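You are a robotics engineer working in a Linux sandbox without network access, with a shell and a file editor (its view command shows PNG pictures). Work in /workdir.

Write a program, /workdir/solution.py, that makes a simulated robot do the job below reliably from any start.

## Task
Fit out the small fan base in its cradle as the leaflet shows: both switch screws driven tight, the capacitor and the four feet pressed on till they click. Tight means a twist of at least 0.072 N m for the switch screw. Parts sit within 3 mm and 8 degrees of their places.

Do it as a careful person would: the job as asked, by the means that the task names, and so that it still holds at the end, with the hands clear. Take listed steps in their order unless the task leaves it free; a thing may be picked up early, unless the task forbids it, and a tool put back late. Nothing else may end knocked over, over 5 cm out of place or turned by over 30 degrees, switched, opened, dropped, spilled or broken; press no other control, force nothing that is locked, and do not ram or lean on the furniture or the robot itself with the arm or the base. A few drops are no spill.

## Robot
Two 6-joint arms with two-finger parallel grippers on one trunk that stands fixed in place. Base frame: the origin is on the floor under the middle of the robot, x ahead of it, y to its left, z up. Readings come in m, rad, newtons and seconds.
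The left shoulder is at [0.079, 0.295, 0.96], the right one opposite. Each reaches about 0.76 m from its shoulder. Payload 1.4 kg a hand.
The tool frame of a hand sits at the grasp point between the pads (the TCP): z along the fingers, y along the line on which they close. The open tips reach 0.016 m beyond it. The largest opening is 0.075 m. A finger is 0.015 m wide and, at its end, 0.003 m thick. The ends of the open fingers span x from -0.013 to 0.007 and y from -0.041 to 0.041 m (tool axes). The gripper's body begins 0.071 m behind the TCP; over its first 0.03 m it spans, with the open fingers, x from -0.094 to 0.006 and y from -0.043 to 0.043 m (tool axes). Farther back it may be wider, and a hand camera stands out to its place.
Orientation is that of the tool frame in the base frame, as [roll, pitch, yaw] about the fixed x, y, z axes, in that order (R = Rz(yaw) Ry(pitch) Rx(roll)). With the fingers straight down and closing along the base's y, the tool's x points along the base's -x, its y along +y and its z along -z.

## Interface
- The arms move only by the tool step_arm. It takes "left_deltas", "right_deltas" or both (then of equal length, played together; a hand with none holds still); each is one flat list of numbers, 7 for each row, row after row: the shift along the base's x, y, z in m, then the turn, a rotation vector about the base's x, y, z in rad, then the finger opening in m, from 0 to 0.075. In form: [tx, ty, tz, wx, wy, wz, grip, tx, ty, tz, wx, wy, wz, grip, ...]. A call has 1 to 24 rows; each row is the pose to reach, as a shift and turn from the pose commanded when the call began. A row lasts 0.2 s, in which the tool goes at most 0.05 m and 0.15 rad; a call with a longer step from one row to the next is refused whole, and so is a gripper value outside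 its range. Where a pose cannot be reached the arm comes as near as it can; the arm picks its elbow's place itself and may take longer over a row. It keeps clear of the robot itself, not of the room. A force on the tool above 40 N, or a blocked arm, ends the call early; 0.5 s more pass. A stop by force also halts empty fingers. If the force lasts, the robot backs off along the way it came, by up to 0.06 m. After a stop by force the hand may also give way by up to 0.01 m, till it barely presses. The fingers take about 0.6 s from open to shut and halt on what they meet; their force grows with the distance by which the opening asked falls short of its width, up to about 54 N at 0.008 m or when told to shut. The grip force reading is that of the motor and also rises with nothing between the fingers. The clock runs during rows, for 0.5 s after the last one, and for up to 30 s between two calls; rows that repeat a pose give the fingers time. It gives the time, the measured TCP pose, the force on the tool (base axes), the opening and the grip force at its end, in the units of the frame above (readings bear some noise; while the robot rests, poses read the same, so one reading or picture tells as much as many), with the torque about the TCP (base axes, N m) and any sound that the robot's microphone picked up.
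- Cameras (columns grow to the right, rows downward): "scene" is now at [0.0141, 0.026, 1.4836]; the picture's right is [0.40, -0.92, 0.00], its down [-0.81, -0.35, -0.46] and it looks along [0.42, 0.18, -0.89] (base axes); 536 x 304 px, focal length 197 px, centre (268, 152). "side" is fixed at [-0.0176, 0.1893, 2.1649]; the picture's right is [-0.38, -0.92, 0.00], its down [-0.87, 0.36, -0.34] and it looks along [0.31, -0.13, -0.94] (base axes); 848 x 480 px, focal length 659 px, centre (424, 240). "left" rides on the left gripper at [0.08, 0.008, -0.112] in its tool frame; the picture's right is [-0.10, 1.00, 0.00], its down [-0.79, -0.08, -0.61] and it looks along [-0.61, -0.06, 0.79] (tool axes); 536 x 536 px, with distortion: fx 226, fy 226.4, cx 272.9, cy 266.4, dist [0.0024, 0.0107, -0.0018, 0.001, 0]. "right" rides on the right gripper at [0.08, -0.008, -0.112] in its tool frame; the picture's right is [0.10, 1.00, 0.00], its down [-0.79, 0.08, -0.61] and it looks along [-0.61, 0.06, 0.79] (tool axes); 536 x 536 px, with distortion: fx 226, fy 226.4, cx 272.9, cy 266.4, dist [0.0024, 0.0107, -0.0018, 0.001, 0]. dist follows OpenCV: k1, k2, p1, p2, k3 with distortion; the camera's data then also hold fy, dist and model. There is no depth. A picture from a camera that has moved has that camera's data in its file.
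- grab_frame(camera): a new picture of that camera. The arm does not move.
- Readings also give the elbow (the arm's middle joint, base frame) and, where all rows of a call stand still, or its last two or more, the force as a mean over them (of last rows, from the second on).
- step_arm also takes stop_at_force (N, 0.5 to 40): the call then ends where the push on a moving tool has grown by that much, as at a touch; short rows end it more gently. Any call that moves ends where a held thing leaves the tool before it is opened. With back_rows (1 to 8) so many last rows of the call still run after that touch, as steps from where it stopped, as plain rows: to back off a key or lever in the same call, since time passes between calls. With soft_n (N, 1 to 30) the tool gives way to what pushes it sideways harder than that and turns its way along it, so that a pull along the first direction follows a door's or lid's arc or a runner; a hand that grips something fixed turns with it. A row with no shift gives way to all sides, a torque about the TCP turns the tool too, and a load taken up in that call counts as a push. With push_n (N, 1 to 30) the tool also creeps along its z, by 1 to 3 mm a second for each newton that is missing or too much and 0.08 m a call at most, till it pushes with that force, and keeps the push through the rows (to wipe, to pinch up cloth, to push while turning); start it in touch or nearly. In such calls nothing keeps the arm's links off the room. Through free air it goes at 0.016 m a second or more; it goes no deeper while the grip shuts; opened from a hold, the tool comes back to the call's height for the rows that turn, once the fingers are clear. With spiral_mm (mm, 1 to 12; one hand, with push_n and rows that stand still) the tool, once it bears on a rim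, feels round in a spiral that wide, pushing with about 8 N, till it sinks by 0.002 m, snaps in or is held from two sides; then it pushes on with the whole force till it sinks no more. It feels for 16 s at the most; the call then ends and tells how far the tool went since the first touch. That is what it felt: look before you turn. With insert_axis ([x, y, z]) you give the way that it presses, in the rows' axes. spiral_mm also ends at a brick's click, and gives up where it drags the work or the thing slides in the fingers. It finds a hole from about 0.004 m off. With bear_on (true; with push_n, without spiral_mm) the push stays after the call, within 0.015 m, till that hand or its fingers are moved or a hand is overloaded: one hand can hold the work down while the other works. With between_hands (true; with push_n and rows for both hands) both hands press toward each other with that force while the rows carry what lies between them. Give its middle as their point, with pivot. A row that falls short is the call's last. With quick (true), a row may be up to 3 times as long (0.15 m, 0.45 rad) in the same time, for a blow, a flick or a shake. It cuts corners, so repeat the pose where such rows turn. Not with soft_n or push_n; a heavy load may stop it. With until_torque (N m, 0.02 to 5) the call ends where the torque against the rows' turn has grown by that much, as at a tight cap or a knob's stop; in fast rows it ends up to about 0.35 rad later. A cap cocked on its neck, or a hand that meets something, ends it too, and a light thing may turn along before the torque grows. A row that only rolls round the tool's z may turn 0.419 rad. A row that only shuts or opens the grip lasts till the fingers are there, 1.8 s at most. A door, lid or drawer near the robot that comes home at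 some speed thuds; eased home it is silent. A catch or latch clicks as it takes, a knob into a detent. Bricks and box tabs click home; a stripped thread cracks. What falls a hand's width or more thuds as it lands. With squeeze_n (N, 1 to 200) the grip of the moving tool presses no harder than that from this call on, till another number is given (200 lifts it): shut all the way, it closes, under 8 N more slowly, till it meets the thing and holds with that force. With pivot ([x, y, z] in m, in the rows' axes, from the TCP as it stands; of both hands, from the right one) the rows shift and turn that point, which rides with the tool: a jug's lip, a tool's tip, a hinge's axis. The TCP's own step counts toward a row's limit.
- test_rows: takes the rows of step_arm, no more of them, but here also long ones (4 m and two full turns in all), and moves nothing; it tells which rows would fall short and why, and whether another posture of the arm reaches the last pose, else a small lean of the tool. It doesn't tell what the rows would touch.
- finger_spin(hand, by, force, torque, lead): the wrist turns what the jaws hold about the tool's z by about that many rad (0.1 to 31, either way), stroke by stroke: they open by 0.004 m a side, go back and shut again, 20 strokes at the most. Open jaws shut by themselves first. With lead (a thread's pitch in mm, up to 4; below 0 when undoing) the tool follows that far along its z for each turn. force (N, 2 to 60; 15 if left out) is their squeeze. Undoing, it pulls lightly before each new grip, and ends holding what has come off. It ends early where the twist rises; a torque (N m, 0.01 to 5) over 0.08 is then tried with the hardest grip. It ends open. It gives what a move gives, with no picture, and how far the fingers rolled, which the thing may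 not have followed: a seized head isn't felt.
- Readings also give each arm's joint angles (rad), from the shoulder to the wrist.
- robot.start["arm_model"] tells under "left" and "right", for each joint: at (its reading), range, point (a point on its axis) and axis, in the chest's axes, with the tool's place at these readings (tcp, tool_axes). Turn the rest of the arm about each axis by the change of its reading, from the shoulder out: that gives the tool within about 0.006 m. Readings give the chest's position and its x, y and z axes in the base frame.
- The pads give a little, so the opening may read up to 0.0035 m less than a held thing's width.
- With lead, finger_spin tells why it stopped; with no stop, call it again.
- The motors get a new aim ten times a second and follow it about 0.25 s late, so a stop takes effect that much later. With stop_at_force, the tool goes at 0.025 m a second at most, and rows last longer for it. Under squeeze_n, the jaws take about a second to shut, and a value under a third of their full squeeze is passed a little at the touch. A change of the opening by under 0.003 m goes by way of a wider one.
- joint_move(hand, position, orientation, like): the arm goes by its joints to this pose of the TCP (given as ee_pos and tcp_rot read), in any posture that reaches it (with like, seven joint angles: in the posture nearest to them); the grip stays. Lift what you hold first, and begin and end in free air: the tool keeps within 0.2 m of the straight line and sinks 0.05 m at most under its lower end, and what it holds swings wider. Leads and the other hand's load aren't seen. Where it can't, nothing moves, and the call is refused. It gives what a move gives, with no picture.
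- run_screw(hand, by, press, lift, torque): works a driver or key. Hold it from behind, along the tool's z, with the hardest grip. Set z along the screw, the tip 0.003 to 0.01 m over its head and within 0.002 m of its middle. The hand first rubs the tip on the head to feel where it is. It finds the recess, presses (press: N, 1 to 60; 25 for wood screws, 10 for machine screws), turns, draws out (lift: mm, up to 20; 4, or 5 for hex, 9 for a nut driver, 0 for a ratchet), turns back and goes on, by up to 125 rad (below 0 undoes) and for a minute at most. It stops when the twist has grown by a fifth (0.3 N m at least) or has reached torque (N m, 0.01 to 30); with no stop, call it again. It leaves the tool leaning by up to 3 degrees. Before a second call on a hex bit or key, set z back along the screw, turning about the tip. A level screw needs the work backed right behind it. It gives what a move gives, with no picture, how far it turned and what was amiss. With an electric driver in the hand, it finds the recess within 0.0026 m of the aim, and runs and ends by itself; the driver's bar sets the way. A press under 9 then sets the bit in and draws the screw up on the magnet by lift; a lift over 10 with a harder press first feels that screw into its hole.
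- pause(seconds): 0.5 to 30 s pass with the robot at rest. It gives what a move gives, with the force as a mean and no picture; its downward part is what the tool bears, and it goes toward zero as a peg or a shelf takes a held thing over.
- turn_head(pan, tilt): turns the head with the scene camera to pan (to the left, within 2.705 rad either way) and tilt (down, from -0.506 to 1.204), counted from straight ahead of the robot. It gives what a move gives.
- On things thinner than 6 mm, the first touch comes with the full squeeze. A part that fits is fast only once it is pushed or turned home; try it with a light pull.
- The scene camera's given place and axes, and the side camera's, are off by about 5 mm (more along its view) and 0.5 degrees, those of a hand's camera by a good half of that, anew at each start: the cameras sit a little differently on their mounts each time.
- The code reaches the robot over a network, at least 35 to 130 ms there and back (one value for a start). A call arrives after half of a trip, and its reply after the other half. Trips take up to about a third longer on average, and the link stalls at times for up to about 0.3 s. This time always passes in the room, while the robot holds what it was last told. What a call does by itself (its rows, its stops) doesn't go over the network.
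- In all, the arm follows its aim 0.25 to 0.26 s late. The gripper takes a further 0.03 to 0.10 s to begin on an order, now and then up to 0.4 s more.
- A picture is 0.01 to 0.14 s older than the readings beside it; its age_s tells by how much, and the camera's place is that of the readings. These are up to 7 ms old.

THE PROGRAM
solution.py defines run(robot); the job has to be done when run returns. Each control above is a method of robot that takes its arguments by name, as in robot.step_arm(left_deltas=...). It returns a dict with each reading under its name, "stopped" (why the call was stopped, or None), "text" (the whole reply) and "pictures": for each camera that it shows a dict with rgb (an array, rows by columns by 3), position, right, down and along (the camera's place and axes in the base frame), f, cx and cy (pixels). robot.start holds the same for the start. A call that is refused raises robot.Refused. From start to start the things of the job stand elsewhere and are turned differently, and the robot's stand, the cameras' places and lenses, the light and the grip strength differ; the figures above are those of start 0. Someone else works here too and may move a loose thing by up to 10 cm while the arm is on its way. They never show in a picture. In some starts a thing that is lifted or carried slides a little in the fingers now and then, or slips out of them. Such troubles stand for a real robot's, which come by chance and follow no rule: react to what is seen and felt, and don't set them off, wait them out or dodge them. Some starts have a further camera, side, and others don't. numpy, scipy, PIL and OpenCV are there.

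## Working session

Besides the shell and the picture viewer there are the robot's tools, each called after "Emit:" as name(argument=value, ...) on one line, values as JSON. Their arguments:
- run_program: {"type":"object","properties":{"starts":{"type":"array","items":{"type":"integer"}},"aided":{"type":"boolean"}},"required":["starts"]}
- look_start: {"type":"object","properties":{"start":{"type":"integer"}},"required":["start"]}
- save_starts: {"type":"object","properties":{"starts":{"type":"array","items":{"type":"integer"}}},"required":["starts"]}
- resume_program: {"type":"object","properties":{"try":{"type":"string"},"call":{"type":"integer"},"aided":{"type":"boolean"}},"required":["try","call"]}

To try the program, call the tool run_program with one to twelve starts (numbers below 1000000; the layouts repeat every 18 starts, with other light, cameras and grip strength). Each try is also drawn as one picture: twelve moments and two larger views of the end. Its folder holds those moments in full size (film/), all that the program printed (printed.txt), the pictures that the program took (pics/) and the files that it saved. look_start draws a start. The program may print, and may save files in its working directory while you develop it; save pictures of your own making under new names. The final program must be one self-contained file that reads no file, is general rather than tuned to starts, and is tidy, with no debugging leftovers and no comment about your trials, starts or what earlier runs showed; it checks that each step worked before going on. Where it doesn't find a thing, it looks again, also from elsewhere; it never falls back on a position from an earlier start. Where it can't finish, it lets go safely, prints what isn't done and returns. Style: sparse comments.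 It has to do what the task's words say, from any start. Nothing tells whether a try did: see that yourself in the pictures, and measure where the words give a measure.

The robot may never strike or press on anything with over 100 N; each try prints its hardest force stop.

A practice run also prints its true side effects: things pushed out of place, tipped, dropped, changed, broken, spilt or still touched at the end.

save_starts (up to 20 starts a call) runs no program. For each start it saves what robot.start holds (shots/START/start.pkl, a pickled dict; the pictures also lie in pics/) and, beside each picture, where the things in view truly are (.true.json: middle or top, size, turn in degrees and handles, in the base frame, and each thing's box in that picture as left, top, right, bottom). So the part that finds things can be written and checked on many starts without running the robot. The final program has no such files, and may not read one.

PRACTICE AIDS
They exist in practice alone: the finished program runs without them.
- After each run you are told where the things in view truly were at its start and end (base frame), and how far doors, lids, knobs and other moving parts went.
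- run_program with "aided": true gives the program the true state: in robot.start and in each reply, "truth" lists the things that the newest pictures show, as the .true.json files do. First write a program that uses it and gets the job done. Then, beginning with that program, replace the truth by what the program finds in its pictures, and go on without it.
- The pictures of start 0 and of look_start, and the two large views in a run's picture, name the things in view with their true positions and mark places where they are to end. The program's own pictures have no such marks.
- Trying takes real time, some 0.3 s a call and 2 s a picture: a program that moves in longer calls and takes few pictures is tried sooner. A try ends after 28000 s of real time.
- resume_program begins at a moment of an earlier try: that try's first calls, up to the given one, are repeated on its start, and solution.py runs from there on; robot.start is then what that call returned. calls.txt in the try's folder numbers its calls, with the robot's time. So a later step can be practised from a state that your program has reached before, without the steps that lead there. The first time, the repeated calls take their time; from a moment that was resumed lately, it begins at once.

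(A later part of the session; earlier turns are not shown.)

```bash
cd /workdir; cat src/screw.py
```

```text
# ---------------------------------------------------------------- driving the screws

def driver_grip(lean, height):
    return pose(rot(-EY * math.radians(lean)) @ DOWN, (0, 0, height * MM))


def sweep(bench, arm, G, at, lifts, but=None):
    """The longest run of turns, clockwise, through which the hand can hold the upright driver with its tip at the point."""
    yaws = math.atan2(*(at - arm.root)[1::-1]) + np.radians(np.arange(180, -181, -5))
    ok = np.ones(len(yaws), bool)
    for lift in lifts:
        tools = np.array([flat(*(at + EZ * lift), yaw) @ G for yaw in yaws])
        ok &= arm.reach(tools)[1] > 0.03
        if ok.any():
            ok[ok] = bench.room(arm, tools[ok], hand_balls(23, arm.side), but=but, alone=True) > 0.005
    names = ndimage.label(ok)[0]
    return yaws[names == np.bincount(names[ok]).argmax()] if ok.any() else yaws[:0]


def handle_end(view, T):
    """How far along its axis the driver is from T, by the lower end of its yellow handle; None if that does not show."""
    eye = apply(inv(T), view.T[:3, 3])
    front, s = unit(eye * (1, 1, 0)), np.arange(-25, 25, 0.25) * MM
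    pts = [front * 0.0063 + np.cross(EZ, front) * u + np.outer(0.060 + s, EZ) for u in (-0.0015, 0, 0.0015)]
    c = view.colours(view.project(apply(T, np.vstack(pts)))).reshape(3, -1, 3).mean(0)
    yellow = (c[:, :2].min(1) - c[:, 2]) / (c.max(1) + 20)
    k = np.argmin(np.cumsum(yellow - 0.42))
    if not 16 < k < len(s) - 16 or yellow[k:k + 16].mean() < 0.45:
        return None
    return s[k - 8 + np.argmax(ndimage.gaussian_filter1d(c[:, :2].min(1) - c[:, 2], 2, order=1)[k - 8:k + 9])]


class Stand:
    """A hole that the driver can stand in: in its block, or in a post of the base while it changes hands."""

    def __init__(self, top, depth, play, block=None):
        self.own, self.depth, self.play, self.block, self.lost = np.array(top), depth, play, block, False

    def top(self, bench):
        return apply(self.block.T if self.block else bench.base, self.own)

    def yaws(self, bench, arm, G, driver):
        return sweep(bench, arm, G, self.top(bench), (-self.depth, 0.012), driver)

    def look(self, bench, arm):
        view = bench.look(arm)
        if self.block:
            unhide(view, self.block.T)
            first = self.block.T
            starts = [shifted(first, np.r_[d, 0] * 0.004) for d in ((0, 0), *COMPASS[::4])]
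            fit = best_fit(view, TOOL_BLOCK, starts, lying(self.block.kind, first, 0.003, 0.03), first, (5, 4, 3, 2, 1.5, 1.5))
            say('  block', 'share %.2f n %d base %.2f' % (fit.share, fit.count, view.share), (fit.T - first)[:3, 3] * 1e3, pic=(view, TOOL_BLOCK, fit.T))
            self.lost = fit.count > 40 and fit.share < 0.35
            if fit.share > 0.45:
                self.block.T = fit.T
            view.hiders.append((TOOL_BLOCK, self.block.T, 0))
        return view


def middle(yaws):
    return yaws[len(yaws) // 2]


class Driving:
    """Turns the screws by swinging the hand round the upright driver, a quarter turn at a time."""
    GRIPS = [(lean, height) for lean in (20, 30, 40, 48, 56, 63, 70) for height in (82, 100)]
    ASIDES = [(0, 0), (0, 0), (2.5, 0), (-2.5, 0), (0, 2), (0, -2), (5, 0), (-5, 0), (2.5, 2), (-2.5, -2), (2.5, -2), (-2.5, 2)]
    STROKE, PIECES, HEAD, RECESS = math.radians(112), 5, 0.016, 0.0028

    def __init__(self, bench):
        self.bench, self.arm = bench, None
        self.driver, block = (next(t for t in bench.things if t.name == name) for name in ('driver', 'tool block'))
        if self.driver.T is None:
            recover(bench, self.driver, None)
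        if block.T is None:
            recover(bench, block, self.driver.at)
        self.block, self.posts = Stand((0, 0, 0.046), 0.04, 0.001, block), [Stand(np.r_[at, POST] * MM, 0.014, 0.0007) for at in POSTS[2:]]
        self.stand, self.home, self.near = self.block, yaw_of(self.driver.T), self.driver.at

    def facing(self):
        """The held driver's pose in the tool frame, turned about its axis so that x points away from the hand."""
        x = self.driver.held[2, :3]
        return self.driver.held @ flat(0, 0, 0, math.atan2(x[1], x[0]))

    def tip(self):
        return (self.arm.tool() @ self.driver.held)[:3, 3]

    def tool(self, tip, yaw):
        return flat(*tip, yaw) @ inv(self.facing())

    def see(self, stand=None):
        view = stand.look(self.bench, self.arm) if stand else self.bench.look(self.arm)
        slide = handle_end(view, view.load)
        if slide is not None:
            self.driver.held = self.driver.held @ pose(None, EZ * slide)
        if slide is None or abs(slide) > 0.001: say('  slide', slide)
        self.view = view
        return view

    def swing(self, point):
        """Turn the driver about its handle, as it does in the pads, so that its tip lies on the upright line through the point."""
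        d = apply(inv(self.arm.tool() @ self.driver.held), np.r_[point[:2], self.tip()[2]]) / 0.11
        self.driver.held = self.driver.held @ pose(None, EZ * 0.11) @ pose(rot((d[1], -d[0], 0))) @ pose(None, -EZ * 0.11)

    def sight(self, view, stand, wide):
        """Find how the driver leans in its stand."""
        driver, top = self.driver, stand.top(self.bench)
        unhide(view, driver.T)
        hinge = pose(None, EZ * (top[2] - driver.T[2, 3]))
        prior = pose(driver.T[:3, :3], top) @ inv(hinge)
        A = adjoint(inv(hinge))
        stiff = A.T @ np.diag(1 / np.square([stand.play, stand.play, 0.001] + [0.1 if wide else 0.015] * 2 + [1e-3])) @ A
        leans = [(0, 0)] + ([d * r for r, n in ((0.06, 3), (0.12, 2), (0.18, 1)) for d in COMPASS[::n]] if wide else list(COMPASS[::4] * 0.03))
        fit = best_fit(view, DRIVER, [prior @ hinge @ pose(rot((*d, 0))) @ inv(hinge) for d in leans], stiff, prior, (6, 4, 3, 2, 1.5, 1.5))
        say('  sight', 'share %.2f n %d' % (fit.share, fit.count), 'lean', fit.T[:2, 2] * 1e3, 'tip z %.1f' % (fit.T[2, 3] * 1e3), tru('screwdriver'), pic=(view, DRIVER, fit.T))
        if fit.share < 0.5 and not wide:
            return self.sight(view, stand, True)
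        if fit.share > 0.35:
            driver.T = fit.T
        return fit.share > 0.35

    def find(self):
        """Look for the driver and its block anew."""
        bench, driver, block = self.bench, self.driver, self.block.block
        near, driver.T, block.T, last = self.near, None, None, block.T
        found = {s.name: s for s in search(bench, {'driver': 1, 'tool block': 1}, [], near)}
        block.T = found['tool block'].T if 'tool block' in found else last
        if 'driver' not in found:
            raise Missing('the driver is not to be found')
        driver.T, driver.rest = found['driver'].T, found['driver'].rest
        self.stand = None if driver.rest else min([self.block] + self.posts, key=lambda s: math.dist(s.top(bench), driver.at))

    def pick_up(self):
        """Take the driver from where it has fallen, so that it can be stood up again."""
        bench, driver, moves = self.bench, self.driver, []
        for arm, G, own in self.grips():
            cost, tools = grip_costs(bench, arm, driver, driver.T, 0.009, (G[None], np.array([0.0234])))
            if np.isfinite(cost[0]) and any(len(stand.yaws(bench, arm, G, driver)) for stand in self.posts):
                moves.append(Move(cost[0] + own, arm, G, 0.0234, tools[0]))
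        if not moves:
            raise Trouble('the driver is out of reach')
        move = min(moves, key=lambda move: move.cost)
        bench.park(move.arm.partner)
        if not take(bench, move, driver):
            raise Mishap('the driver is not gripped')
        self.arm = move.arm

    def take(self, arm, G, yaw):
        bench, driver, stand = self.bench, self.driver, self.stand
        bench.park(arm.partner)

        def at(back):
            """The closing pads set it upright between them; along them the hand goes by how it leans."""
            top, turn = stand.top(bench), flat(0, 0, 0, yaw)
            lean = pose(rot(EY * math.asin(driver.T[:3, 2] @ turn[:3, 0])))
            return pose(None, top) @ turn @ lean @ pose(None, EZ * (driver.T[2, 3] - top[2])) @ G @ pose(None, -EZ * back)

        def watched(back):
            self.sight(stand.look(bench, arm), stand, False)
            return at(back)

        arm.grip = OPEN
        for spin in (None, 1.0, -1.0):
            show = stand.top(bench) + np.outer(np.arange(0.01, 0.1, 0.01), EZ)
            if bench.face(arm, show[4], 0.22, spin=spin, slant=0.8) and self.sight(stand.look(bench, arm), stand, True):
                break
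        else:
            raise Mishap('the driver is not in its stand')
        bench.go(arm, arm.solve(at(0.05))[0])
        arm.follow([arm.solve(watched(0.025))[0], arm.solve(at(0))[0]], pace=0.4)
        off = arm.settle(lambda: watched(0), leeway(flat(0, 0, 0, yaw)[:3, :3], (2, 1.3, 2), (20, 25, 50)), tries=6)
        arm.fingers(0)
        say('take driver', arm.name, 'off %.1f gap %.1f' % (off, arm.gap * 1e3), tru('screwdriver'))
        if not 0.017 < arm.gap < 0.026:
            arm.fingers(OPEN)
            back_off(bench, arm, driver, 0.06)
            raise Mishap('the driver is not gripped')
        stand.look(bench, arm)
        slip = untwist(inv(at(0)) @ arm.tool())
        driver.held = inv(G @ twist(slip * (1, 0, 1, 0, 1, 0))) @ flat(0, 0, 0, yaw_of(driver.T) - yaw)
        depth, start = stand.top(bench)[2] - driver.T[2, 3], arm.tool()
        driver.T, driver.width, arm.load, self.arm, self.stand = None, 0.0234, driver, arm, None
        axis = (start @ driver.held)[:3, 2]
        arm.follow([arm.solve(shifted(start, axis * s))[0] for s in np.linspace(0, depth + 0.015, 6)[1:]], pace=0.3)
        view = self.see()
        for _ in range(3):
            short = (stand.top(bench) - self.tip())[2] + 0.005
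            if short > 0:
                arm.follow([bench.raised(arm, arm.q, short + 0.01)], pace=0.3)
                view = self.see()
        unhide(view, view.load)
        T = view.tool @ self.facing()
        fit = fit_edges(DRIVER, T, [view], [3e-4, 0.002, 3e-4, 0.02, 0.002, 0.001], (5, 4, 3, 2, 1.5, 1.5))
        say('  in hand', 'share %.2f' % fit.share, untwist(inv(T) @ fit.T) * 1e3, 'grip', untwist(G @ self.facing()) * 1e3, tru('screwdriver'), pic=(view, DRIVER, fit.T))
        if fit.share > 0.4:
            driver.held = inv(view.tool) @ fit.T @ inv(self.facing()) @ driver.held

    def hover(self, point, yaw, stand=None):
        arm, tool = self.arm, self.tool(point, yaw)
        self.bench.go(arm, self.bench.raised(arm, arm.solve(tool)[0], 0.03))
        self.see(stand)
        arm.follow([arm.solve(self.tool(point + EZ * 0.008, yaw))[0]], pace=0.3)

    def point(self, where, yaw, fine, stand=None):
        def watched():
            self.see(stand)
            return self.tool(where(), yaw)

        n = len(self.arm.dbg)
        off = aim(self.arm, watched, self.driver.held[:3, 3], 0.005, fine, 30, 70, 6)
        say(' point %.1f n %d q2 %.2f' % (off, len(self.arm.dbg) - n, self.arm.q[2]), (self.tip() - where()) * 1e3)
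        return off

    def put(self, stand, yaw):
        bench, arm, driver = self.bench, self.arm, self.driver
        self.hover(stand.top(bench), yaw, stand)

        def depth():
            self.see(stand)
            say('  depth', (self.tip() - stand.top(bench)) * 1e3, tru('screwdriver'))
            return (stand.top(bench) - self.tip())[2]

        for aside in ((0, 0), (3, 0), (-3, 0), (0, 2.5), (0, -2.5), (5.5, 0), (-5.5, 0), (8, 0), (-8, 0)):
            aside = apply(flat(0, 0, 0, yaw), (*aside, 0)) * MM
            for _ in range(3):
                if self.point(lambda: stand.top(bench) + aside, yaw, 1.0, stand) < 2:
                    break
                arm.follow([arm.solve(self.tool(stand.top(bench) + EZ * z, yaw))[0] for z in (0.02, 0.008)], pace=0.3)
            arm.dip((self.tip() - stand.top(bench))[2] + 0.007)
            arm.shake([arm.q, arm.solve(self.tool(stand.top(bench) + aside - EZ * 0.009, yaw))[0]], [0.9] * 4, -EZ * 2, driver.held[:3, 3])
            if 0.005 < depth() < 0.04 and not stand.lost:
                break
            arm.follow([arm.solve(self.tool(stand.top(bench) + EZ * 0.008, yaw))[0]], pace=0.3)
        else:
            raise Trouble('the driver does not go into its stand')
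        self.swing(stand.top(bench))
        deep = (stand.top(bench) - self.tip())[2]
        while deep < 0.04:
            path = [arm.solve(self.tool(stand.top(bench) - EZ * (deep + s), yaw))[0] for s in (0.006, 0.012)]
            arm.shake([arm.q] + path, [0.8] * 4, -EZ * 1.5, driver.held[:3, 3])
            before, deep = deep, depth()
            if deep < before + 0.003:
                break
        arm.shake([arm.q], [0.6] * 2)
        T, tool = arm.tool() @ driver.held, arm.tool()
        driver.T, driver.held, arm.load, self.arm, self.stand = flat(*(stand.top(bench) - EZ * deep), yaw_of(T)), None, None, None, stand
        arm.fingers(OPEN)
        arm.follow([arm.solve(tool @ pose(None, -EZ * s))[0] for s in (0.02, 0.04, 0.06)], pace=0.4)
        say('stood', 'deep %.1f' % (deep * 1e3), 'yaw off home %.0f' % math.degrees(wrap(yaw_of(T) - self.home)), tru('screwdriver'))

    def turns(self, arm, G, seat):
        return sweep(self.bench, arm, G, apply(self.bench.base @ seat.T, EZ * self.HEAD), (-0.007, 0.007), self.driver)

    def ready(self, arm, G, seat, creep=0.0):
        """How much more than a stroke the hand can swing at the screw, also after the driver has crept in the pads."""
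        leans = [G @ pose(rot(EY * a)) for a in {0, creep}]
        return min(np.ptp(yaws) if len(yaws) else 0 for yaws in (self.turns(arm, H, seat) for H in leans)) - self.STROKE

    def grips(self):
        return [(arm, driver_grip(lean, height), abs(lean - 45) / 30 + abs(height - 100) / 30) for arm in self.bench.arms for lean, height in self.GRIPS]

    def fetch(self, seats):
        """Get the driver into a hand that can turn the first of the screws, by way of a post if need be."""
        bench, driver = self.bench, self.driver
        for arm in bench.arms:
            arm.fix = np.eye(4)
        if self.arm is None and self.stand is None:
            self.pick_up()
        options = []
        for arm, G, cost in self.grips():
            spare = [self.ready(arm, G, seat, -0.1) for seat in seats]
            if spare[0] > 0:
                options.append((cost + sum(3 * (s <= 0) - min(max(s, 0), 0.5) for s in spare), arm, G))
        if self.stand is self.block:
            direct = [(cost, arm, G, self.block.yaws(bench, arm, G, driver)) for cost, arm, G in options]
            direct = [option for option in direct if len(option[3]) > 2]
            if direct:
                _, arm, G, yaws = min(direct, key=lambda o: o[0])
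                say('direct', arm.name, np.degrees(math.acos(-G[2, 2])), G[2, 3], np.degrees(yaws[[0, -1]]))
                return self.take(arm, G, middle(yaws))
            first = [(cost - 0.05 * min(12, len(yaws), max(len(p.yaws(bench, arm, G, driver)) for p in self.posts)) * 5, arm, G, yaws)
                     for arm, G, cost in self.grips() for yaws in [self.block.yaws(bench, arm, G, driver)] if len(yaws)]
            if not first:
                raise Trouble('the driver is out of reach')
            _, arm, G, yaws = min(first, key=lambda o: o[0])
            say('first', arm.name, np.degrees(math.acos(-G[2, 2])), G[2, 3], np.degrees(yaws[[0, -1]]))
            self.take(arm, G, middle(yaws))
        ways = []
        for post in self.posts if self.arm else [self.stand]:
            puts = post.yaws(bench, self.arm, inv(self.facing()), driver) if self.arm else np.zeros(9)
            for cost, arm, G in sorted(options, key=lambda o: o[0])[:6] if len(puts) else []:
                yaws = post.yaws(bench, arm, G, driver)
                if len(yaws):
                    ways.append((cost + 5 / len(puts) + 5 / len(yaws), post, middle(puts), arm, G, middle(yaws)))
        if not ways:
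            raise Trouble('no hand can turn the screw')
        _, post, put, arm, G, yaw = min(ways, key=lambda w: w[0])
        say('relay', post.own * 1e3, arm.name, np.degrees(math.acos(-G[2, 2])), G[2, 3])
        if self.arm:
            self.put(post, put)
        self.take(arm, G, yaw)

    def get_hold(self):
        if self.stand is None:
            return self.pick_up()
        options = [(cost + 5 / len(yaws), arm, G, middle(yaws)) for arm, G, cost in self.grips()
                   for yaws in [self.stand.yaws(self.bench, arm, G, self.driver)] if len(yaws)]
        if not options:
            raise Trouble('the driver is out of reach')
        self.take(*min(options, key=lambda o: o[0])[1:])

    def put_back(self):
        """Stand the driver in its block, turned as it was found."""
        bench, driver = self.bench, self.driver

        def edge(yaws):
            return 1 / np.minimum(np.arange(len(yaws)) + 1, len(yaws) - np.arange(len(yaws))) ** 2

        if self.arm is None:
            self.get_hold()
        block = self.block.block
        if bench.face(self.arm, block.at, 0.24, show=block.skin) and self.block.look(bench, self.arm) and self.block.lost:
            recover(bench, block, block.at)
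        for last in (False, True):
            arm, G = self.arm, inv(self.facing())
            arm.fix = np.eye(4)
            ahead = yaw_of(G @ driver.held) - self.home
            yaws = self.block.yaws(bench, arm, G, driver)
            cost = (wrap(yaws + ahead) / 0.15) ** 2 + edge(yaws)
            if len(yaws) and (last or cost.min() < 3):
                return self.put(self.block, yaws[cost.argmin()])
            ways = []
            for other, H, own in self.grips():
                c = self.block.yaws(bench, other, H, driver)
                for post in self.posts if len(c) else []:
                    a, b = post.yaws(bench, arm, G, driver), post.yaws(bench, other, H, driver)
                    if len(a) and len(b):
                        (A, B, C), (ea, eb, ec) = np.ix_(a, b, c), np.ix_(edge(a), edge(b), edge(c))
                        cost = (wrap(A + ahead - B + C) / 0.15) ** 2 + 3 * (ea + eb + ec)
                        i, j, _ = np.unravel_index(cost.argmin(), cost.shape)
                        ways.append((cost.min() + own, post, a[i], other, H, b[j]))
            if last or not ways:
                break
            _, post, put, other, H, yaw = min(ways, key=lambda w: w[0])
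            say('relay back', post.own * 1e3, other.name, np.degrees(math.acos(-H[2, 2])), H[2, 3])
            self.put(post, put)
            self.take(other, H, yaw)
        raise Trouble('the driver cannot be put back')

    def twist(self):
        return self.arm.reply[self.arm.name + '_ft_torque'][2]

    def draw_out(self, top, wound):
        """A bit that is still wound up in a tight screw would lift the base with it, so it is turned back first."""
        arm = self.arm
        for _ in range(4):
            for _ in range(4):
                if abs(wound) > 0.05:
                    arm.shake([arm.q, arm.solve(self.tool(self.tip(), yaw_of(arm.tool() @ self.facing()) + 0.35 * wound))[0]], [0.8] * 4)
                    say(' unwound %.2f to %.2f' % (wound, self.twist()))
                    wound = self.twist()
            low, tool, deep = arm.q, arm.tool(), top - self.tip()[2]
            path = [arm.solve(shifted(tool, EZ * z))[0] for z in (0.002, deep + 0.008)]
            if not wound:
                arm.follow(path, pace=0.5)
                return
            arm.shake([low] + path, [0.9] * 6)
            self.see()
            say(' drawn', (self.tip()[2] - top) * 1e3, (arm.tool() - tool)[:3, 3] * 1e3, arm.fix[:3, 3] * 1e3, self.twist(), tru('fan base'))
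            if self.tip()[2] > top:
                return
            arm.shake([arm.q, low], [0.9] * 4)
            self.see()
            wound = math.copysign(max(0.08, abs(self.twist())), self.twist())

    def tighten(self, seat, seats):
        """The tip's height tells whether it is in the recess and whether the screw goes down; the twist tells when it is tight."""
        bench, driver = self.bench, self.driver
        head = apply(bench.base @ seat.T, EZ * self.HEAD)
        top, misses, tights, levels, twists, end = head, 0, 0, [], [], None
        for stroke in range(self.MOST):
            if self.arm is None or self.ready(self.arm, inv(self.facing()), seat) < -0.1:
                self.fetch(seats)
                levels, twists, end = [], [], None
            arm = self.arm
            yaws = self.turns(arm, inv(self.facing()), seat)
            span = min(self.STROKE, np.ptp(yaws))
            if end is None:
                end = middle(yaws) - span / 2
                self.hover(top, end + span)
            end = np.clip(end, yaws[-1], yaws[0] - span)
            now = end + wrap(yaw_of(arm.tool() @ self.facing()) - end - span / 2) + span / 2
            arm.follow([arm.solve(self.tool(top + EZ * 0.008, yaw))[0] for yaw in np.linspace(now, end + span, 8)[1:]])
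            aside = np.array(self.ASIDES[misses % len(self.ASIDES)]) * MM

            def place(yaw, z):
                return apply(flat(head[0], head[1], z, yaw), (*aside, 0))

            if self.point(lambda: place(end + span, top[2]), end + span, 0.9) > 3:
                continue
            arm.dip(self.tip()[2] - top[2] + 0.006)
            self.see()
            level, felt, tight = self.tip()[2], [], False
            say(' dip', stroke, (self.tip() - top) * 1e3, 'aside', aside * 1e3)
            for piece in range(self.PIECES * (level > top[2] - 0.0072)):
                path = end + span * (1 - (piece + np.array([0.5, 1])) / self.PIECES)
                arm.follow([arm.solve(self.tool(place(yaw, level), yaw))[0] for yaw in path], force=-EZ * (5 if stroke < 15 else 7), at=driver.held[:3, 3])
                felt.append(self.twist())
                wound = felt[-1] - (np.median(twists, 0)[piece] if len(twists) > 2 else 0.15)
                tight = wound > 0.17
                if tight:
                    break
            self.see()
            sunk = top[2] - self.tip()[2]
            say(' end', stroke, (arm.tool() @ self.facing())[:3, :3].T @ (self.tip() - head) * 1e3, 'sunk %.1f' % (sunk * 1e3), 'felt', felt, 'lean %.0f' % math.degrees(math.acos(-driver.held[2, 2])),
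                [(c[0][2], c[1]) for c in tru('screw', head)], pic=(self.view, SCREW, shifted(bench.base @ seat.T, top - head)) if stroke % 6 == 0 else None)
            engaged = felt and (0.0015 if levels else -0.002) < sunk < 0.0075 and np.linalg.norm((self.tip() - head)[:2]) < 0.008
            if engaged:
                levels.append(self.tip()[2])
                twists += [felt] * (not tight)
                top = np.r_[head[:2], np.clip(top[2] - (sunk - self.RECESS) * 0.6, head[2] - 0.009, head[2] + 0.002)]
            stalled = len(levels) > 7 and np.mean(levels[-8:-5]) - np.mean(levels[-3:]) < 0.0003
            if engaged and not (stalled and aside.any()):
                self.swing(head)
            misses = misses + 1 if stalled or not engaged else 0
            tights = tights + 1 if tight and engaged else 0
            self.draw_out(top[2], wound if felt and wound > 0.08 else 0)
            if tights > (1 if top[2] < head[2] - 0.003 else 2):
                say('TIGHT', stroke, 'down %.1f' % ((head - top)[2] * 1e3))
                seat.fast = True
                return
            if misses > len(self.ASIDES) and not levels:
                break
        if self.MOST < 40: return
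        raise Trouble('a switch screw is not tight')

    MOST = 60

    def persist(self, step, *args):
        """Do the step; if the driver gets lost on the way, find it and begin again."""
        for left in (3, 2, 1, 0):
            try:
                return step(*args)
            except (Mishap, Dropped) as trouble:
                say('MISHAP', trouble)
                if self.arm:
                    arm, self.arm = self.arm, None
                    self.near, self.stand, self.driver.held, arm.load = arm.tool()[:3, 3], None, None, None
                    back_off(self.bench, arm)
                elif self.driver.T is not None:
                    self.near = self.driver.at
                if not left:
                    raise
                if left < 3 or self.stand is None:
                    self.find()

    def run(self, seats):
        try:
            for k, seat in enumerate(seats):
                self.persist(self.tighten, seat, seats[k:])
        finally:
            if self.stand is not self.block and (self.arm or self.driver.T is not None):
                self.persist(self.put_back)
```

```bash
cd /workdir; cat src/handle.py | head -330
```

```text
# ---------------------------------------------------------------- taking, carrying and fitting

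def nearest_turn(kind, T, like):
    """Of the poses that look the same as T the one nearest to another."""
    if kind.round:
        x = T[:3, :3].T @ like[:3, 0]
        return T @ flat(0, 0, 0, math.atan2(x[1], x[0]))
    return max((T @ turn for turn in kind.turns), key=lambda S: np.trace(S[:3, :3].T @ like[:3, :3]))


def best_fit(view, shape, starts, stiff, prior, reaches=(4, 3, 2, 1.5, 1.5)):
    return max((fit_edges(shape, T, [view], stiff, reaches, prior) for T in starts), key=lambda fit: fit.score)


def unhide(view, T):
    view.hiders = [h for h in view.hiders if h[1] is not T]


def shows(view, shape, T):
    """The share of the shape's edges that the picture could show."""
    return len(view.visible(shape, T)) / max(1, len(shape.seen(apply(inv(T), view.T[:3, 3]))))


def presence(view, thing, T):
    """The share of the thing's outline in the picture that is filled with its colour."""
    mask = paint(view, np.zeros(view.odd.shape, np.uint8), thing.shape, T)
    y, x = np.nonzero(cv2.erode(mask, np.ones((3, 3))))
    y, x = y[::1 + len(y) // 300], x[::1 + len(y) // 300]
    ok = ~view.hidden(view.on_level(np.c_[x, y], apply(T, thing.kind.middle)[2])) if len(x) else np.zeros(0, bool)
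    return np.mean((view.odd[y, x] & np.isin(view.colour[y, x], FAMILY[thing.kind.colour]))[ok]) if ok.sum() > 8 else 0.0


def refit(view, thing, prior, spread=()):
    """Fits of a lying thing from starts spread across the line of sight. Without the base in view, the camera's height is in doubt."""
    ray, doubt = unit(thing.at - view.T[:3, 3]), np.array([0.003, 0.003, 0.001 if view.share > 0.6 else 0.002])
    if thing.name == 'screw':
        glint, middle = Glint(view, thing.at, 0.009), pose(None, thing.at)
        turns = (0, -0.15, 0.15, -0.3, 0.3) if len(spread) and thing.rest == 1 else (0,)
        return [glint.match(middle @ flat(0, 0, 0, turn) @ inv(middle) @ thing.T, doubt) for turn in turns]
    side = unit(np.cross(ray, EZ))
    up = np.cross(side, ray)
    starts = [shifted(thing.T, u * side + v * doubt ** 2 * up / (doubt ** 2 @ up ** 2)) for u, v in ((0, 0), *spread)]
    return [fit_edges(thing.shape, T, [view], lying(thing.kind, prior, 0.003, 0.1, doubt[2]), (4, 3, 2, 1.5, 1.5), prior) for T in starts]


def adopt(view, thing, T):
    """A thing on the bench stays at its height, so the rest is the hand's error."""
    sink = pose(None, EZ * (thing.at - apply(T, thing.kind.middle))[2] * (thing.name != 'plate'))
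    thing.T, view.arm.fix = sink @ T, sink @ view.arm.fix


def confirm(bench, view, thing):
    """Correct the thing's pose by a close picture. False: it is not there. None: its place does not show."""
    unhide(view, thing.T)
    if shows(view, thing.shape, thing.T) < (0.25 if thing.name == 'plate' else 0.5):
        return None
    fits = refit(view, thing, thing.T, [*COMPASS[::4] * 0.0025, *COMPASS[1::2] * 0.004])
    if thing.name == 'screw':
        fit = max(fits, key=lambda fit: fit.score)
        ahead = lead(screw_ways([view], apply(fit.T, thing.kind.middle)), fit.T)
        there = fit.share > 0.5 and ahead > -12
        say('confirm screw', 'share %.2f lead %.1f base %.2f' % (fit.share, ahead, view.share), (fit.T - thing.T)[:3, 3] * 1e3, pic=(view, thing.shape, fit.T))
    else:
        sort_colours(bench, view)
        fit, filled = max(((fit, presence(view, thing, fit.T)) for fit in fits), key=lambda f: f[0].score / max(f[0].count, 20) + f[1])
        say('confirm', thing.name, 'share %.2f presence %.2f base %.2f' % (fit.share, filled, view.share), (fit.T - thing.T)[:3, 3] * 1e3, pic=(view, thing.shape, fit.T))
        there = fit.share > 0.6 and filled > 0.2 or fit.share > 0.35 and filled > 0.55
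        if there and fit.share < 0.8 and len(thing.kind.rests) > 1:
            T, at, thing.T = thing.T, thing.at, None
            there = not any(s.rest != thing.rest and math.dist(s.at, at) < 0.02 and s.score > 0.3 and s.share > fit.share + 0.15
                            for s in study(bench, view, [thing.name]))
            thing.T = T
    if there:
        adopt(view, thing, fit.T)
    return bool(there)


def leeway(R, shift, turn):
    """Weights for Arm.settle: what the tool may be off by along and about these axes (mm, mrad)."""
    return block_diag(R.T, R.T) / (np.r_[np.ones(3) * shift, np.ones(3) * turn] * 1e-3)[:, None]


def upright_axes(tool):
    """Axes with z up and y along the line on which the fingers close."""
    return flat(0, 0, 0, math.atan2(-tool[0, 1], tool[1, 1]))[:3, :3]


def finger_room(bench, arm, tools, gap, but):
    return bench.room(arm, tools, hand_balls(round(gap / MM), arm.side), but=but, alone=True)


def way_out(bench, arm, tool, balls, but=None):
    """The direction, in the plane of the pads, in which the hand best backs off from the pose."""
    def merit(d):
        tools = np.array([shifted(tool, d * s) for s in (0.006, 0.012, 0.02, 0.03, 0.045, 0.06)])
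        room = np.minimum(0.012, bench.room(arm, tools, balls, but=but, alone=True))
        return room.mean() + room.min() + 0.003 * d[2] - 0.001 * d @ tool[:3, 2] - 0.02 * np.mean(arm.reach(tools)[1] < 0)

    ways = [tool[:3, :3] @ (math.sin(a), 0, -math.cos(a)) for a in np.radians(np.arange(-90, 91, 10))]
    return max([d for d in ways if d[2] > 0.6] or [EZ], key=merit)


def back_off(bench, arm, but=None, least=0.03):
    """Leave a tight place, until there is room to travel."""
    tool = arm.tool()
    back = way_out(bench, arm, tool, arm.balls(), but)
    path = []
    for s in (0.005, 0.013, 0.02, 0.03, 0.045, 0.06, 0.08):
        q, room = arm.solve(shifted(tool, back * s))
        path.append(q if room > 0 else bench.raised(arm, arm.q, s))
        if s >= least and bench.room(arm, arm.tool(path[-1]), alone=True)[0] > 0.015:
            break
    arm.follow(path, pace=0.5)


def take(bench, move, thing):
    """True if the hand has the thing; if not, the thing's place is known anew."""
    arm, first = move.arm, thing.T
    grip = inv(thing.T) @ move.take
    slack = next((s for s in (0.024, 0.02, 0.016, 0.012) if finger_room(bench, arm, move.take, move.width + s, thing)[0] > 0.004), move.slack)
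    gap = min(move.width + slack, OPEN)
    back = way_out(bench, arm, move.take, hand_balls(round(gap / MM), arm.side), thing)
    above = max(0.006, (apply(thing.T, thing.shape.hull)[:, 2].max() + 0.004 - apply(move.take, (0, 0, 0.016))[2]) / back[2])

    def at(distance):
        return shifted(thing.T @ grip, back * distance)

    def room(*distances):
        return finger_room(bench, arm, [at(s) for s in distances], gap, thing).min()

    def watched(distance):
        view = bench.look(arm)
        unhide(view, thing.T)
        fit = refit(view, thing, first)[0]
        if fit.share > 0.5 and fit.count > 12 and shows(view, thing.shape, thing.T) > 0.25:
            adopt(view, thing, fit.T)
        watched.dbg = (view, thing.shape, thing.T), fit.share, view.share
        return at(distance)

    stops = [0, above, above + 0.018]
    while room(stops[-1]) < 0.012 and len(stops) < 7 and arm.reach(at(stops[-1] + 0.015))[1] > 0:
        stops.append(stops[-1] + 0.015)
    thing.misses.append((arm.name, move.take[:3, :3]))
    if not bench.travel(arm, arm.solve(at(stops[-1]))[0], gap):
        return False
    view = bench.look(arm)
    there = confirm(bench, view, thing)
    if there is None:
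        view = bench.look_at(arm, thing.at, 0.15 + thing.shape.ball[3], show=thing.skin)
        there = view is not None and confirm(bench, view, thing)
        if there is not False:
            if not bench.travel(arm, arm.solve(at(stops[-1]))[0]):
                return False
            bench.look(arm)
    if there is False:
        recover(bench, thing, thing.at, [view] if view else [])
        return False
    if arm.reach(at(0))[1] < 0 or room(0) < move.room - 0.002:
        say('grip no longer fits')
        thing.misses.pop()
        return False
    axes, n = upright_axes(move.take), len(arm.dbg)
    for near, far in reversed(list(zip(stops, stops[1:]))):
        tight = min(room(near, (near + far) / 2) + 0.002, 1 if near else slack / 2) / MM
        if tight < 7 and arm.reach(at(far))[1] > 0:
            arm.settle(lambda: watched(far), leeway(axes, (max(1.2, tight / 2.5), max(1.0, tight / 3.5), 4), 30), tries=6)
        arm.follow([arm.solve(at(s))[0] for s in ((near + far) / 2, near + 0.001)], pace=0.3)
    off = arm.settle(lambda: watched(0), leeway(axes, np.array([1.3, 1.0, 1]) * thing.kind.ease, (35, 70, 40)), tries=10)
    slip = untwist(inv(at(0)) @ arm.tool())
    if off < 3 + move.rough:
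        arm.fingers(0)
    say('take', thing.name, arm.name, 'q2 %.2f slack %.0f room %.0f off %.1f n %d' % (arm.q[2], slack * 1e3, tight, off, len(arm.dbg) - n), slip * 1e3,
        'gap %.1f of %.1f' % (arm.gap * 1e3, move.width * 1e3), 'share %.2f base %.2f' % watched.dbg[1:], pic=watched.dbg[0])
    if not (0.003 if move.rough else move.width - 0.005) < arm.gap < move.width + 0.002:
        arm.fingers(gap)
        arm.follow([arm.solve(at(s))[0] for s in stops[1:]], pace=0.4)
        return False
    thing.held, thing.T, thing.width, arm.load = inv(move.G @ twist(slip * (1, 0, 1, 0, 1, 0))), None, min(move.width, arm.gap + 0.003), thing
    thing.misses = []
    back_off(bench, arm)
    thing.gauged_at = arm.q
    if move.rough:
        gauge_pinched(bench.look(arm))
    elif not gauge(bench.look(arm)) and not thing.doubted:
        move.put, move.rough, thing.doubted = None, True, True
    return True


def in_hand(thing, shifts, turns):
    """How firmly the pads fix the held thing's pose, for fit_edges: the ways it may shift and how far it may turn, in the tool's axes."""
    loose = block_diag(np.eye(3) * 0.0003 ** 2 + sum(np.outer(s, s) for s in shifts), np.diag(np.square(turns)))
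    A = adjoint(pose(None, (0, 0, -0.01)) @ thing.held)
    stiff = A.T @ np.linalg.inv(loose) @ A
    stiff[5, 5] += 1e6 * thing.kind.round
    return stiff


def gauge(view):
    """See how the hand holds what it has taken. Along the line of sight, the grip itself tells more than the picture."""
    thing, P = view.arm.load, view.load
    unhide(view, P)
    across = unit(np.cross(EY, thing.held[:3, 3] - view.arm.lens[:3, 3]))
    starts = [view.tool @ shifted(thing.held, across * s * MM) for s in (0, -2, 2, -4, 4)]
    stiff = in_hand(thing, (across * 0.0015, EY * 0.0005), (0.02, 0.008 + 0.3 * thing.shape.ball[3] * (not thing.kind.round), 0.02 + 0.2 * thing.kind.round))
    fit = best_fit(view, thing.shape, starts, stiff, P)
    say('gauge', 'share %.2f n %d base %.2f' % (fit.share, fit.count, view.share), untwist(inv(view.tool) @ fit.T @ inv(thing.held)) * 1e3, pic=(view, thing.shape, fit.T))
    if fit.share < 0.55:
        pivot, stiff = pose(None, apply(thing.held, thing.kind.middle)), in_hand(thing, (EX * 0.002, EZ * 0.002), (0.02, 0.15, 0.05))
        starts = [view.tool @ pivot @ pose(rot(EY * a)) @ inv(pivot) @ thing.held for a in (-0.9, -0.6, -0.3, 0.3, 0.6, 0.9)]
        other = best_fit(view, thing.shape, starts, stiff, None, (5, 4, 3, 2, 1.5, 1.5))
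        say(' regauge', 'share %.2f n %d' % (other.share, other.count), untwist(inv(view.tool) @ other.T @ inv(thing.held)) * 1e3)
        fit = other if other.share > max(0.65, fit.share + 0.25) else fit
    if fit.share > 0.45:
        thing.held = inv(view.tool) @ fit.T
    return fit.share > 0.45


def gauge_pinched(view):
    """A nipped thing has either stayed as it lay or turned to lie flat between the pads."""
    thing, pivot = view.arm.load, pose(None, (0, 0, 0.012))
    unhide(view, view.load)
    y = thing.held[1, :3]
    axis = thing.held[:3, :3] @ unit(y * ((1, 1, 0) if thing.kind.round and abs(y[2]) < 0.7 else abs(y) == abs(y).max()))
    turn = unit(np.cross(axis, EY)) * math.acos(min(1, axis[1]))
    starts = [pivot @ pose(rot(turn * s)) @ inv(pivot) @ thing.held for s in (1, 0.5, 0)]
    stiff = in_hand(thing, np.eye(3) * 0.0015, (0.08, 0.08, 0.08))
    fit = max((fit_edges(thing.shape, view.tool @ T, [view], stiff, (5, 4, 3, 2, 1.5, 1.5)) for T in starts), key=lambda fit: fit.score)
    say('gauge pinched', 'share %.2f n %d' % (fit.share, fit.count), 'turn', turn * 1e3, untwist(inv(view.tool) @ fit.T @ inv(thing.held)) * 1e3, pic=(view, thing.shape, fit.T))
    thing.held = inv(view.tool) @ fit.T if fit.share > 0.45 else starts[0]


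def watch_load(view):
    """Follow the load if it has clearly slid or swung in the pads."""
    thing, P = view.arm.load, view.load
    unhide(view, P)
    still = fit_edges(thing.shape, P, [view], [1e-4] * 3 + [2e-3] * 3, (1.5, 1.5))
    if still.count > 40 and still.share < 0.7:
        down, pivot = -unit(view.tool[2, :3] * (1, 0, 1)), pose(None, (0, 0, 0.01))
        starts = [shifted(thing.held, down * s * MM) for s in (0, -3, 3, -6, 6)]
        starts += [pivot @ pose(rot(EY * a * min(0.15, 0.004 / thing.shape.ball[3]))) @ inv(pivot) @ thing.held for a in (-1, 1, -2, 2)]
        stiff = in_hand(thing, (down * 0.0025, EX * 0.0008, EZ * 0.0008), (0.02, 0.08, 0.02))
        fit = best_fit(view, thing.shape, [view.tool @ T for T in starts], stiff, P)
        if fit.share > max(0.75, still.share + 0.3):
            say('SLID', 'share %.2f was %.2f n %d' % (fit.share, still.share, fit.count), untwist(inv(view.tool) @ fit.T @ inv(thing.held)) * 1e3, pic=(view, thing.shape, fit.T))
            thing.held = inv(view.tool) @ fit.T
    return view


def release(bench, arm):
    thing = arm.load
    arm.shake([arm.q], [0.6] * 2)
    thing.T, thing.held, arm.load = arm.tool() @ thing.held, None, None
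    slack = next((s for s in (0.016, 0.012, 0.008) if finger_room(bench, arm, arm.tool(), thing.width + s, thing)[0] > 0.0015), 0.005)
    arm.fingers(thing.width + slack)
    back_off(bench, arm, thing)


def set_down(bench, arm, goal, rest):
    thing = arm.load

    def tool(height=0.0):
        return shifted(goal, EZ * height) @ inv(thing.held)

    if not bench.travel(arm, arm.solve(tool(0.025))[0]):
        return False
    arm.follow([arm.solve(tool(0.006))[0]], pace=0.3)
    watch_load(bench.look(arm))
    arm.settle(lambda: tool(0.004), leeway(np.eye(3), (4, 4, 2), (20, 20, 60)), tries=6)
    for _ in range(3):
        before = arm.tool()[2, 3]
        arm.dip(0.005)
        bears = before - arm.tool()[2, 3] < 0.002
        if bears and before < tool(0.005)[2, 3]:
            break
    off = (arm.tool() - tool())[:3, 3]
    if np.linalg.norm(off[:2]) > 0.015 or off[2] > (0.02 if bears else 0.008):
        say('not set down', off * 1e3)
        back_off(bench, arm)
        return False
    release(bench, arm)
    thing.T, thing.rest = shifted(goal, off * (1, 1, 0)), rest
    say('set down', off * 1e3, thing.at, tru(thing.name.split()[-1], thing.at))
    return True


def aim(arm, goal, tip, hover, shift, lean, spin, tries):
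    """Hold the tool so that lowering it by the shoulder brings it to the goal; tip is the point that counts."""
    lever = arm.tool()[:3, :3] @ tip
    moved = np.block([[np.eye(3), np.cross(lever, np.eye(3))], [np.zeros((3, 3)), np.eye(3)]])
    arc = moved @ arm.chain.jacobian(arm.q)[:, 1]
    along = np.eye(6) - np.outer(arc / arc[2] * (1, 1, 0, 1, 1, 1), np.eye(6)[2])
    return arm.settle(goal, leeway(np.eye(3), (shift, shift, 2), (lean, lean, spin)) @ along @ moved, np.eye(6)[2] * hover / 0.002, tries)


def press(arm, tip, forces):
    """Push down harder and harder; True at a click."""
    before = arm.clicks
    for force in forces:
        arm.dip(0.001, force, tip)
        say(' push', force, arm.clicks - before)
        if arm.clicks > before:
            return True
    return False


class Fitting:
    """Brings the thing that an arm holds into its seat, which it may be let go above by drop."""

    def __init__(self, bench, arm, seat, goal, drop):
        self.bench, self.arm, self.thing, self.seat, self.goal, self.drop = bench, arm, arm.load, seat, goal, drop
        self.aside, self.touches = np.zeros(3), 0

    def tool(self, height):
        return shifted(self.goal, EZ * height + self.aside) @ inv(self.thing.held)

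    def at(self, height):
        return self.arm.solve(self.tool(height))[0]

    @property
    def error(self):
        return (self.arm.tool() @ self.thing.held - self.goal)[:3, 3]

    @property
    def tip(self):
        return self.thing.held[:3, 3]

    def see(self, tag=None):
        self.view = watch_load(self.bench.look(self.arm))
```

```bash
cd /workdir; cat src/handle.py | tail -n +331
```

```text
        if tag:
            say(tag, untwist(inv(self.goal) @ self.arm.tool() @ self.thing.held)[3:] * 1e3, 'xyz', self.error * 1e3, 'base %.2f' % self.view.share,
                tru_in(self.bench, self.thing, self.goal), pic=(self.view, self.thing.shape, self.arm.tool() @ self.thing.held) if tag == ' stuck' else None)
        return self.error[2]

    def watched(self, height):
        self.see()
        return self.tool(height)

    def learn(self):
        """The camera tells little about the distance to the thing; the height at which it bears beside its seat does."""
        ray = unit(self.tip - self.arm.lens[:3, 3])
        loose = np.outer(ray, ray) * (4 if self.thing.kind.round else 2) / (1 + 4 * self.touches) + np.diag([0.1, 0, 0.1])
        up = self.arm.tool()[2, :3]
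        self.thing.held = shifted(self.thing.held, loose @ up / (up @ loose @ up + 0.3) * np.clip(self.seat.depth - self.error[2], -0.005, 0.005))
        self.touches += 1

    def lift(self):
        self.arm.follow([self.at(h) for h in np.linspace(self.error[2], self.seat.depth + 0.005, 3)[1:]], pace=0.3)

    def feel(self):
        """Set a stem down beside its hole on purpose, to learn where its end is."""
        arm, seat, side = self.arm, self.seat, upright_axes(self.tool(0))[:, 1] * 0.004
        self.aside = max((side, -side), key=lambda d: self.bench.room(arm, shifted(self.tool(seat.depth), d), arm.balls()[:-len(self.thing.shape.skin)], alone=True)[0])
        aim(arm, lambda: self.watched(seat.depth), self.tip, 0.004, 1.0, 30, 90, 5)
        height = self.error[2]
        for depth in (height - seat.depth + 0.001, 0.003, 0.003):
            arm.dip(depth)
            before, height = height, self.see(' feel')
            if before - height < 0.0008:
                self.touches = 0
                self.learn()
                break
        self.lift()
        self.aside = np.zeros(3)

    def enter(self):
        arm, seat, size = self.arm, self.seat, self.thing.shape.ball[3]
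        n = len(arm.dbg)
        off = aim(arm, lambda: self.watched(seat.depth), self.tip, 0.0035, seat.fine, min(30, 1.2 / size), 90 if self.thing.kind.round else min(25, 0.6 / size), 8)
        say(' aim %.1f n %d q2 %.2f' % (off, len(arm.dbg) - n, arm.q[2]), self.error * 1e3, 'aside', self.aside[:2] * 1e3)
        if off > 3:
            return False
        low = max(seat.depth - 0.006, self.drop - 0.001, -0.002)
        arm.dip(self.error[2] - low)
        height = self.see(' dip')
        if height > seat.depth + 0.002:
            arm.dip(height - low, 1.5, self.tip)
            height = self.see(' dip again')
        level = height
        for turn, force in enumerate(np.array([2.5, 4, 6]) * seat.push):
            if height < self.drop + seat.near or turn and height > seat.depth - 0.002:
                break
            arm.shake([arm.q, self.at(max(self.drop - 0.001, height - 0.005))], [0.9] * 4, -EZ * force, self.tip)
            height = self.see(' shaken')
        if height < self.drop + seat.near:
            return True
        self.see(' stuck')
        if abs(height - level) < 0.0015 and level > seat.depth - (0.0015 if self.touches else 0.003):
            self.learn()
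        return False

    def press(self):
        """True if the part is as good as home; a slanting finger may bear on something just before the click."""
        return press(self.arm, self.tip, (6, 10, 14)) or self.see(' no click') < 0.003

    def come_over(self):
        arm, seat = self.arm, self.seat
        heights = seat.depth + np.array([0.02, 0.03, 0.045, 0.06])
        high = next((h for h in heights if self.bench.room(arm, self.tool(h), alone=True)[0] > 0.012), heights[-1])
        if not self.bench.travel(arm, self.bench.raised(arm, self.at(seat.depth), high - seat.depth)):
            return False
        self.see()
        if self.bench.room(arm, self.tool(seat.depth + 0.008), alone=True)[0] < 0.006:
            arm.settle(lambda: self.watched(high), leeway(np.eye(3), (1.5, 1.5, 6), 30), tries=4)
        arm.follow([self.at(h) for h in np.linspace(high, seat.depth + 0.006, 4)[1:]], pace=0.3)
        return True

    def run(self):
        arm, seat, clicks = self.arm, self.seat, self.arm.clicks
        for attempt in range(12):
            if attempt == 5:
                back_off(self.bench, arm)
                if self.bench.travel(arm, self.thing.gauged_at):
                    gauge(self.bench.look(arm))
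            if attempt in (0, 5):
                self.aside = np.zeros(3)
                if not self.come_over():
                    return False
                if self.thing.kind.round:
                    self.feel()
            entered = self.enter()
            if (arm.clicks > clicks or entered and self.press()) if seat.clicks else entered:
                say('IN', self.thing.name, 'attempt', attempt)
                return True
            self.lift()
            self.aside = np.r_[COMPASS[attempt * 7 % 16], 0] * 0.0005 * math.sqrt(attempt if attempt < 5 else attempt - 4)
        back_off(self.bench, arm)
        return False


def push_home(bench, thing, forces):
    """Press on the thing's top with the tips of the shut fingers. True at a click."""
    top, G = EZ * thing.shape.hull[:, 2].max(), []
    for yaw, lean in itertools.product(np.arange(0, 2 * math.pi / len(thing.kind.turns), math.pi / 12), np.radians(np.arange(-50, 51, 10))):
        R = rot(EZ * yaw) @ rot(EY * lean) @ DOWN
        G.append(pose(R, top - R @ (0.00575 if R[2, 0] < -0.01 else -0.0043 if R[2, 0] > 0.01 else 0.0007, 0, 0.016)))
    options = [(arm, *grip_costs(bench, arm, thing, thing.T, 0, (np.array(G), np.zeros(len(G))))) for arm in bench.arms]
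    arm, cost, tools = min(options, key=lambda o: o[1].min())
    if not np.isfinite(cost.min()):
        return False
    tool = tools[cost.argmin()]
    tip = apply(inv(tool) @ thing.T, top)
    say('push home', thing.name, arm.name, 'cost %.1f tilt %.0f' % (cost.min(), math.degrees(math.acos(min(1, -tool[2, 2])))))

    def watched():
        bench.look(arm)
        return tool

    bench.park(arm.partner)
    if not bench.travel(arm, bench.raised(arm, arm.solve(tool)[0], 0.03), 0):
        return False
    arm.follow([arm.solve(shifted(watched(), EZ * 0.01))[0]], pace=0.3)
    clicks = arm.clicks
    if aim(arm, watched, tip, 0.007, 1.3, 50, 150, 5) < 3:
        arm.dip((arm.tool() - tool)[2, 3] + 0.001)
        if arm.clicks == clicks:
            press(arm, tip, forces)
        say(' pushed', (arm.tool() - watched())[:3, 3] * 1e3, arm.clicks - clicks)
    back_off(bench, arm, thing)
    return arm.clicks > clicks


def sits(view, thing):
    """Whether the picture shows the thing down in its seat."""
    unhide(view, thing.T)
    stiff = [0.0006, 0.0006, 0.004, 0.04, 0.04, 0.001 if thing.kind.round else 0.03]
    fit = best_fit(view, thing.shape, [shifted(thing.T, EZ * h * MM) for h in (0, 3, 6, 9, 12)], stiff, thing.T)
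    say('check', thing.name, 'share %.2f n %d base %.2f' % (fit.share, fit.count, view.share), untwist(inv(thing.T) @ fit.T) * 1e3, tru_in(None, thing, thing.T), pic=(view, thing.shape, fit.T))
    return fit.share > 0.6 and fit.count > 20 and (fit.T - thing.T)[2, 3] < 0.0025 and fit.T[2, 2] > math.cos(0.09)


def near_seat(views, thing):
    """The pose of a thing that has stayed on or near its seat, by these pictures together; None if it does not show there."""
    lean, pivot = min(0.45, 0.008 / thing.shape.ball[3]), pose(None, thing.kind.middle)
    ways = [(np.zeros(2), np.zeros(2))] + [(d * 0.003, d[::-1] * (-s, s)) for d in COMPASS[::2] for s in (0, lean)]
    starts = [thing.T @ pivot @ pose(rot((*turn, 0)), (*shift, h * MM)) @ inv(pivot) for shift, turn in ways for h in (0, 5, 10)]
    stiff = [0.003, 0.003, 0.005, 0.2, 0.2, 0.001 if thing.kind.round else 0.15]
    fit = max((fit_edges(thing.shape, T, views, stiff, (4, 3, 2, 1.5, 1.5)) for T in starts), key=lambda fit: fit.score)
    say('near seat', thing.name, 'share %.2f n %d' % (fit.share, fit.count), untwist(inv(thing.T) @ fit.T) * 1e3, pic=[(view, thing.shape, fit.T) for view in views])
    return fit.T if fit.share > 0.55 and fit.count > 20 * len(views) else None


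def check_seat(bench, arm, thing):
    """True if the thing sits. One that stands proud is pushed down; one that lies amiss is found anew."""
    if sits(bench.look(arm), thing):
        return True
    seat, at = thing.T, thing.at
    for last in (False, True):
        views = []
        for spin in (None, 1.1, -1.1):
            view = glance(bench, at, 0.14 + thing.shape.ball[3], show=thing.skin, spin=spin) if len(views) < 2 else None
            if view is not None:
                if sits(view, thing):
                    return True
                views.append(view)
        T = near_seat(views, thing) if views else None
        if T is None:
            try:
                recover(bench, thing, at, views)
            except Missing:
                thing.T = seat
            return math.dist(thing.at, at) < 0.002
        shift, turn = apply(T, thing.kind.middle) - at, np.linalg.norm(rotvec(T[:3, :3] @ seat[:3, :3].T))
        if np.linalg.norm(shift) < 0.0025 and turn < 0.1:
            return True
        if last or thing.name == 'screw' or np.linalg.norm(shift[:2]) > 0.003 or turn > 0.2:
            thing.T, thing.rest = T, 0
            return False
        push_home(bench, thing, (3, 6))


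def insert(bench, arm, seat):
    thing, clicks = arm.load, arm.clicks
    cost, tools, drop = seat_costs(bench, arm, thing, seat, (inv(thing.held)[None], np.array([thing.width])), -0.003)
    if not np.isfinite(cost[0]):
        say('held badly')
        return False
    goal = shifted(tools[0] @ thing.held, -EZ * drop[0])
    if not Fitting(bench, arm, seat, goal, drop[0]).run():
        return False
    release(bench, arm)
    thing.T = nearest_turn(thing.kind, bench.base @ seat.T, goal)
    if seat.clicks:
        seat.fast = arm.clicks > clicks or any(push_home(bench, thing, (6, 10, 14, 18)) for _ in range(2))
    thing.fitted = seat.fast or check_seat(bench, arm, thing)
    return thing.fitted


def put_aside(bench, arm):
    """Lay the load down wherever the hand can, at need tilted as it is held. True if it is known how it lies then."""
    thing, options = arm.load, []
    bench.park(arm.partner)
    grips = inv(thing.held)[None], np.array([thing.width])
    rests = list(enumerate(thing.kind.rests + [thing.kind.resting((arm.tool() @ thing.held)[:3, :3])]))[thing.name == 'driver':]
    for index, T in spare_places(bench, thing, rests):
        cost, tools = grip_costs(bench, arm, thing, T, 0.009, grips, -0.001)
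        options.append((cost[0] + 3 * (index > 0) + 12 * (index == rests[-1][0]), tools[0], index))
    for cost, tool, index in sorted(options, key=lambda o: o[0])[:12:3]:
        if np.isfinite(cost) and set_down(bench, arm, tool @ thing.held, index):
            return index < rests[-1][0]
    raise Trouble('there is no place to lay down the ' + thing.name)


def carry_out(bench, thing, move, seat=None):
    """Make the move and cope with what goes amiss. True if the thing has been taken."""
    arm = move.arm
    say('move', thing.name, arm.name, 'cost %.1f' % move.cost, 'tilt %.0f' % math.degrees(math.acos(min(1, -move.take[2, 2]))), move.rest, move.drop, 'rough' * move.rough)
    bench.park(arm.partner)
    try:
        if not take(bench, move, thing):
            return False
        if move.put is not None and move.rest is None:
            seat.done = insert(bench, arm, seat)
        elif move.put is not None and arm.reach(move.put @ inv(move.G) @ inv(thing.held))[1] > 0:
            set_down(bench, arm, move.put @ inv(move.G), move.rest)
        if arm.load and (not put_aside(bench, arm) or move.rough):
            recover(bench, thing, thing.at)
    except Dropped:
        look_for_dropped(bench, arm)
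    except Missing:
        return False
    return True


def look_for_dropped(bench, arm):
    say('DROPPED')
    thing, near = arm.load, arm.tool()[:3, 3]
    thing.held = arm.load = None
    back_off(bench, arm)
    with contextlib.suppress(Missing):
        recover(bench, thing, near)


def fit_part(bench, seat):
    for _ in range(12):
        seek_lost(bench, [seat])
        carry_out(bench, *choose(bench, seat), seat)
        if seat.done:
            return
    raise Trouble('the %s does not go in' % seat.name)


def bring_feet_round(bench):
    """Fetch the feet that the hands could no longer get at once the plate is on."""
    ghosts = [Thing(seat.name, bench.base @ seat.T, 0) for seat in SEATS if seat.name in ('plate', 'foot')]
    for foot in [t for t in bench.things if t.name == 'foot']:
        for _ in range(4):
            seek_lost(bench, SEATS[12:])
            for arm in bench.arms:
                arm.fix = np.eye(4)
            bench.things += ghosts
            cost = min(grip_costs(bench, arm, foot, foot.T, 0.009)[0].min() for arm in bench.arms)
            del bench.things[-len(ghosts):]
            move = any_move(bench, foot) if cost > 6 else None
            if move is None or move.cost > cost - 1.5 or carry_out(bench, foot, move):
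                break
```

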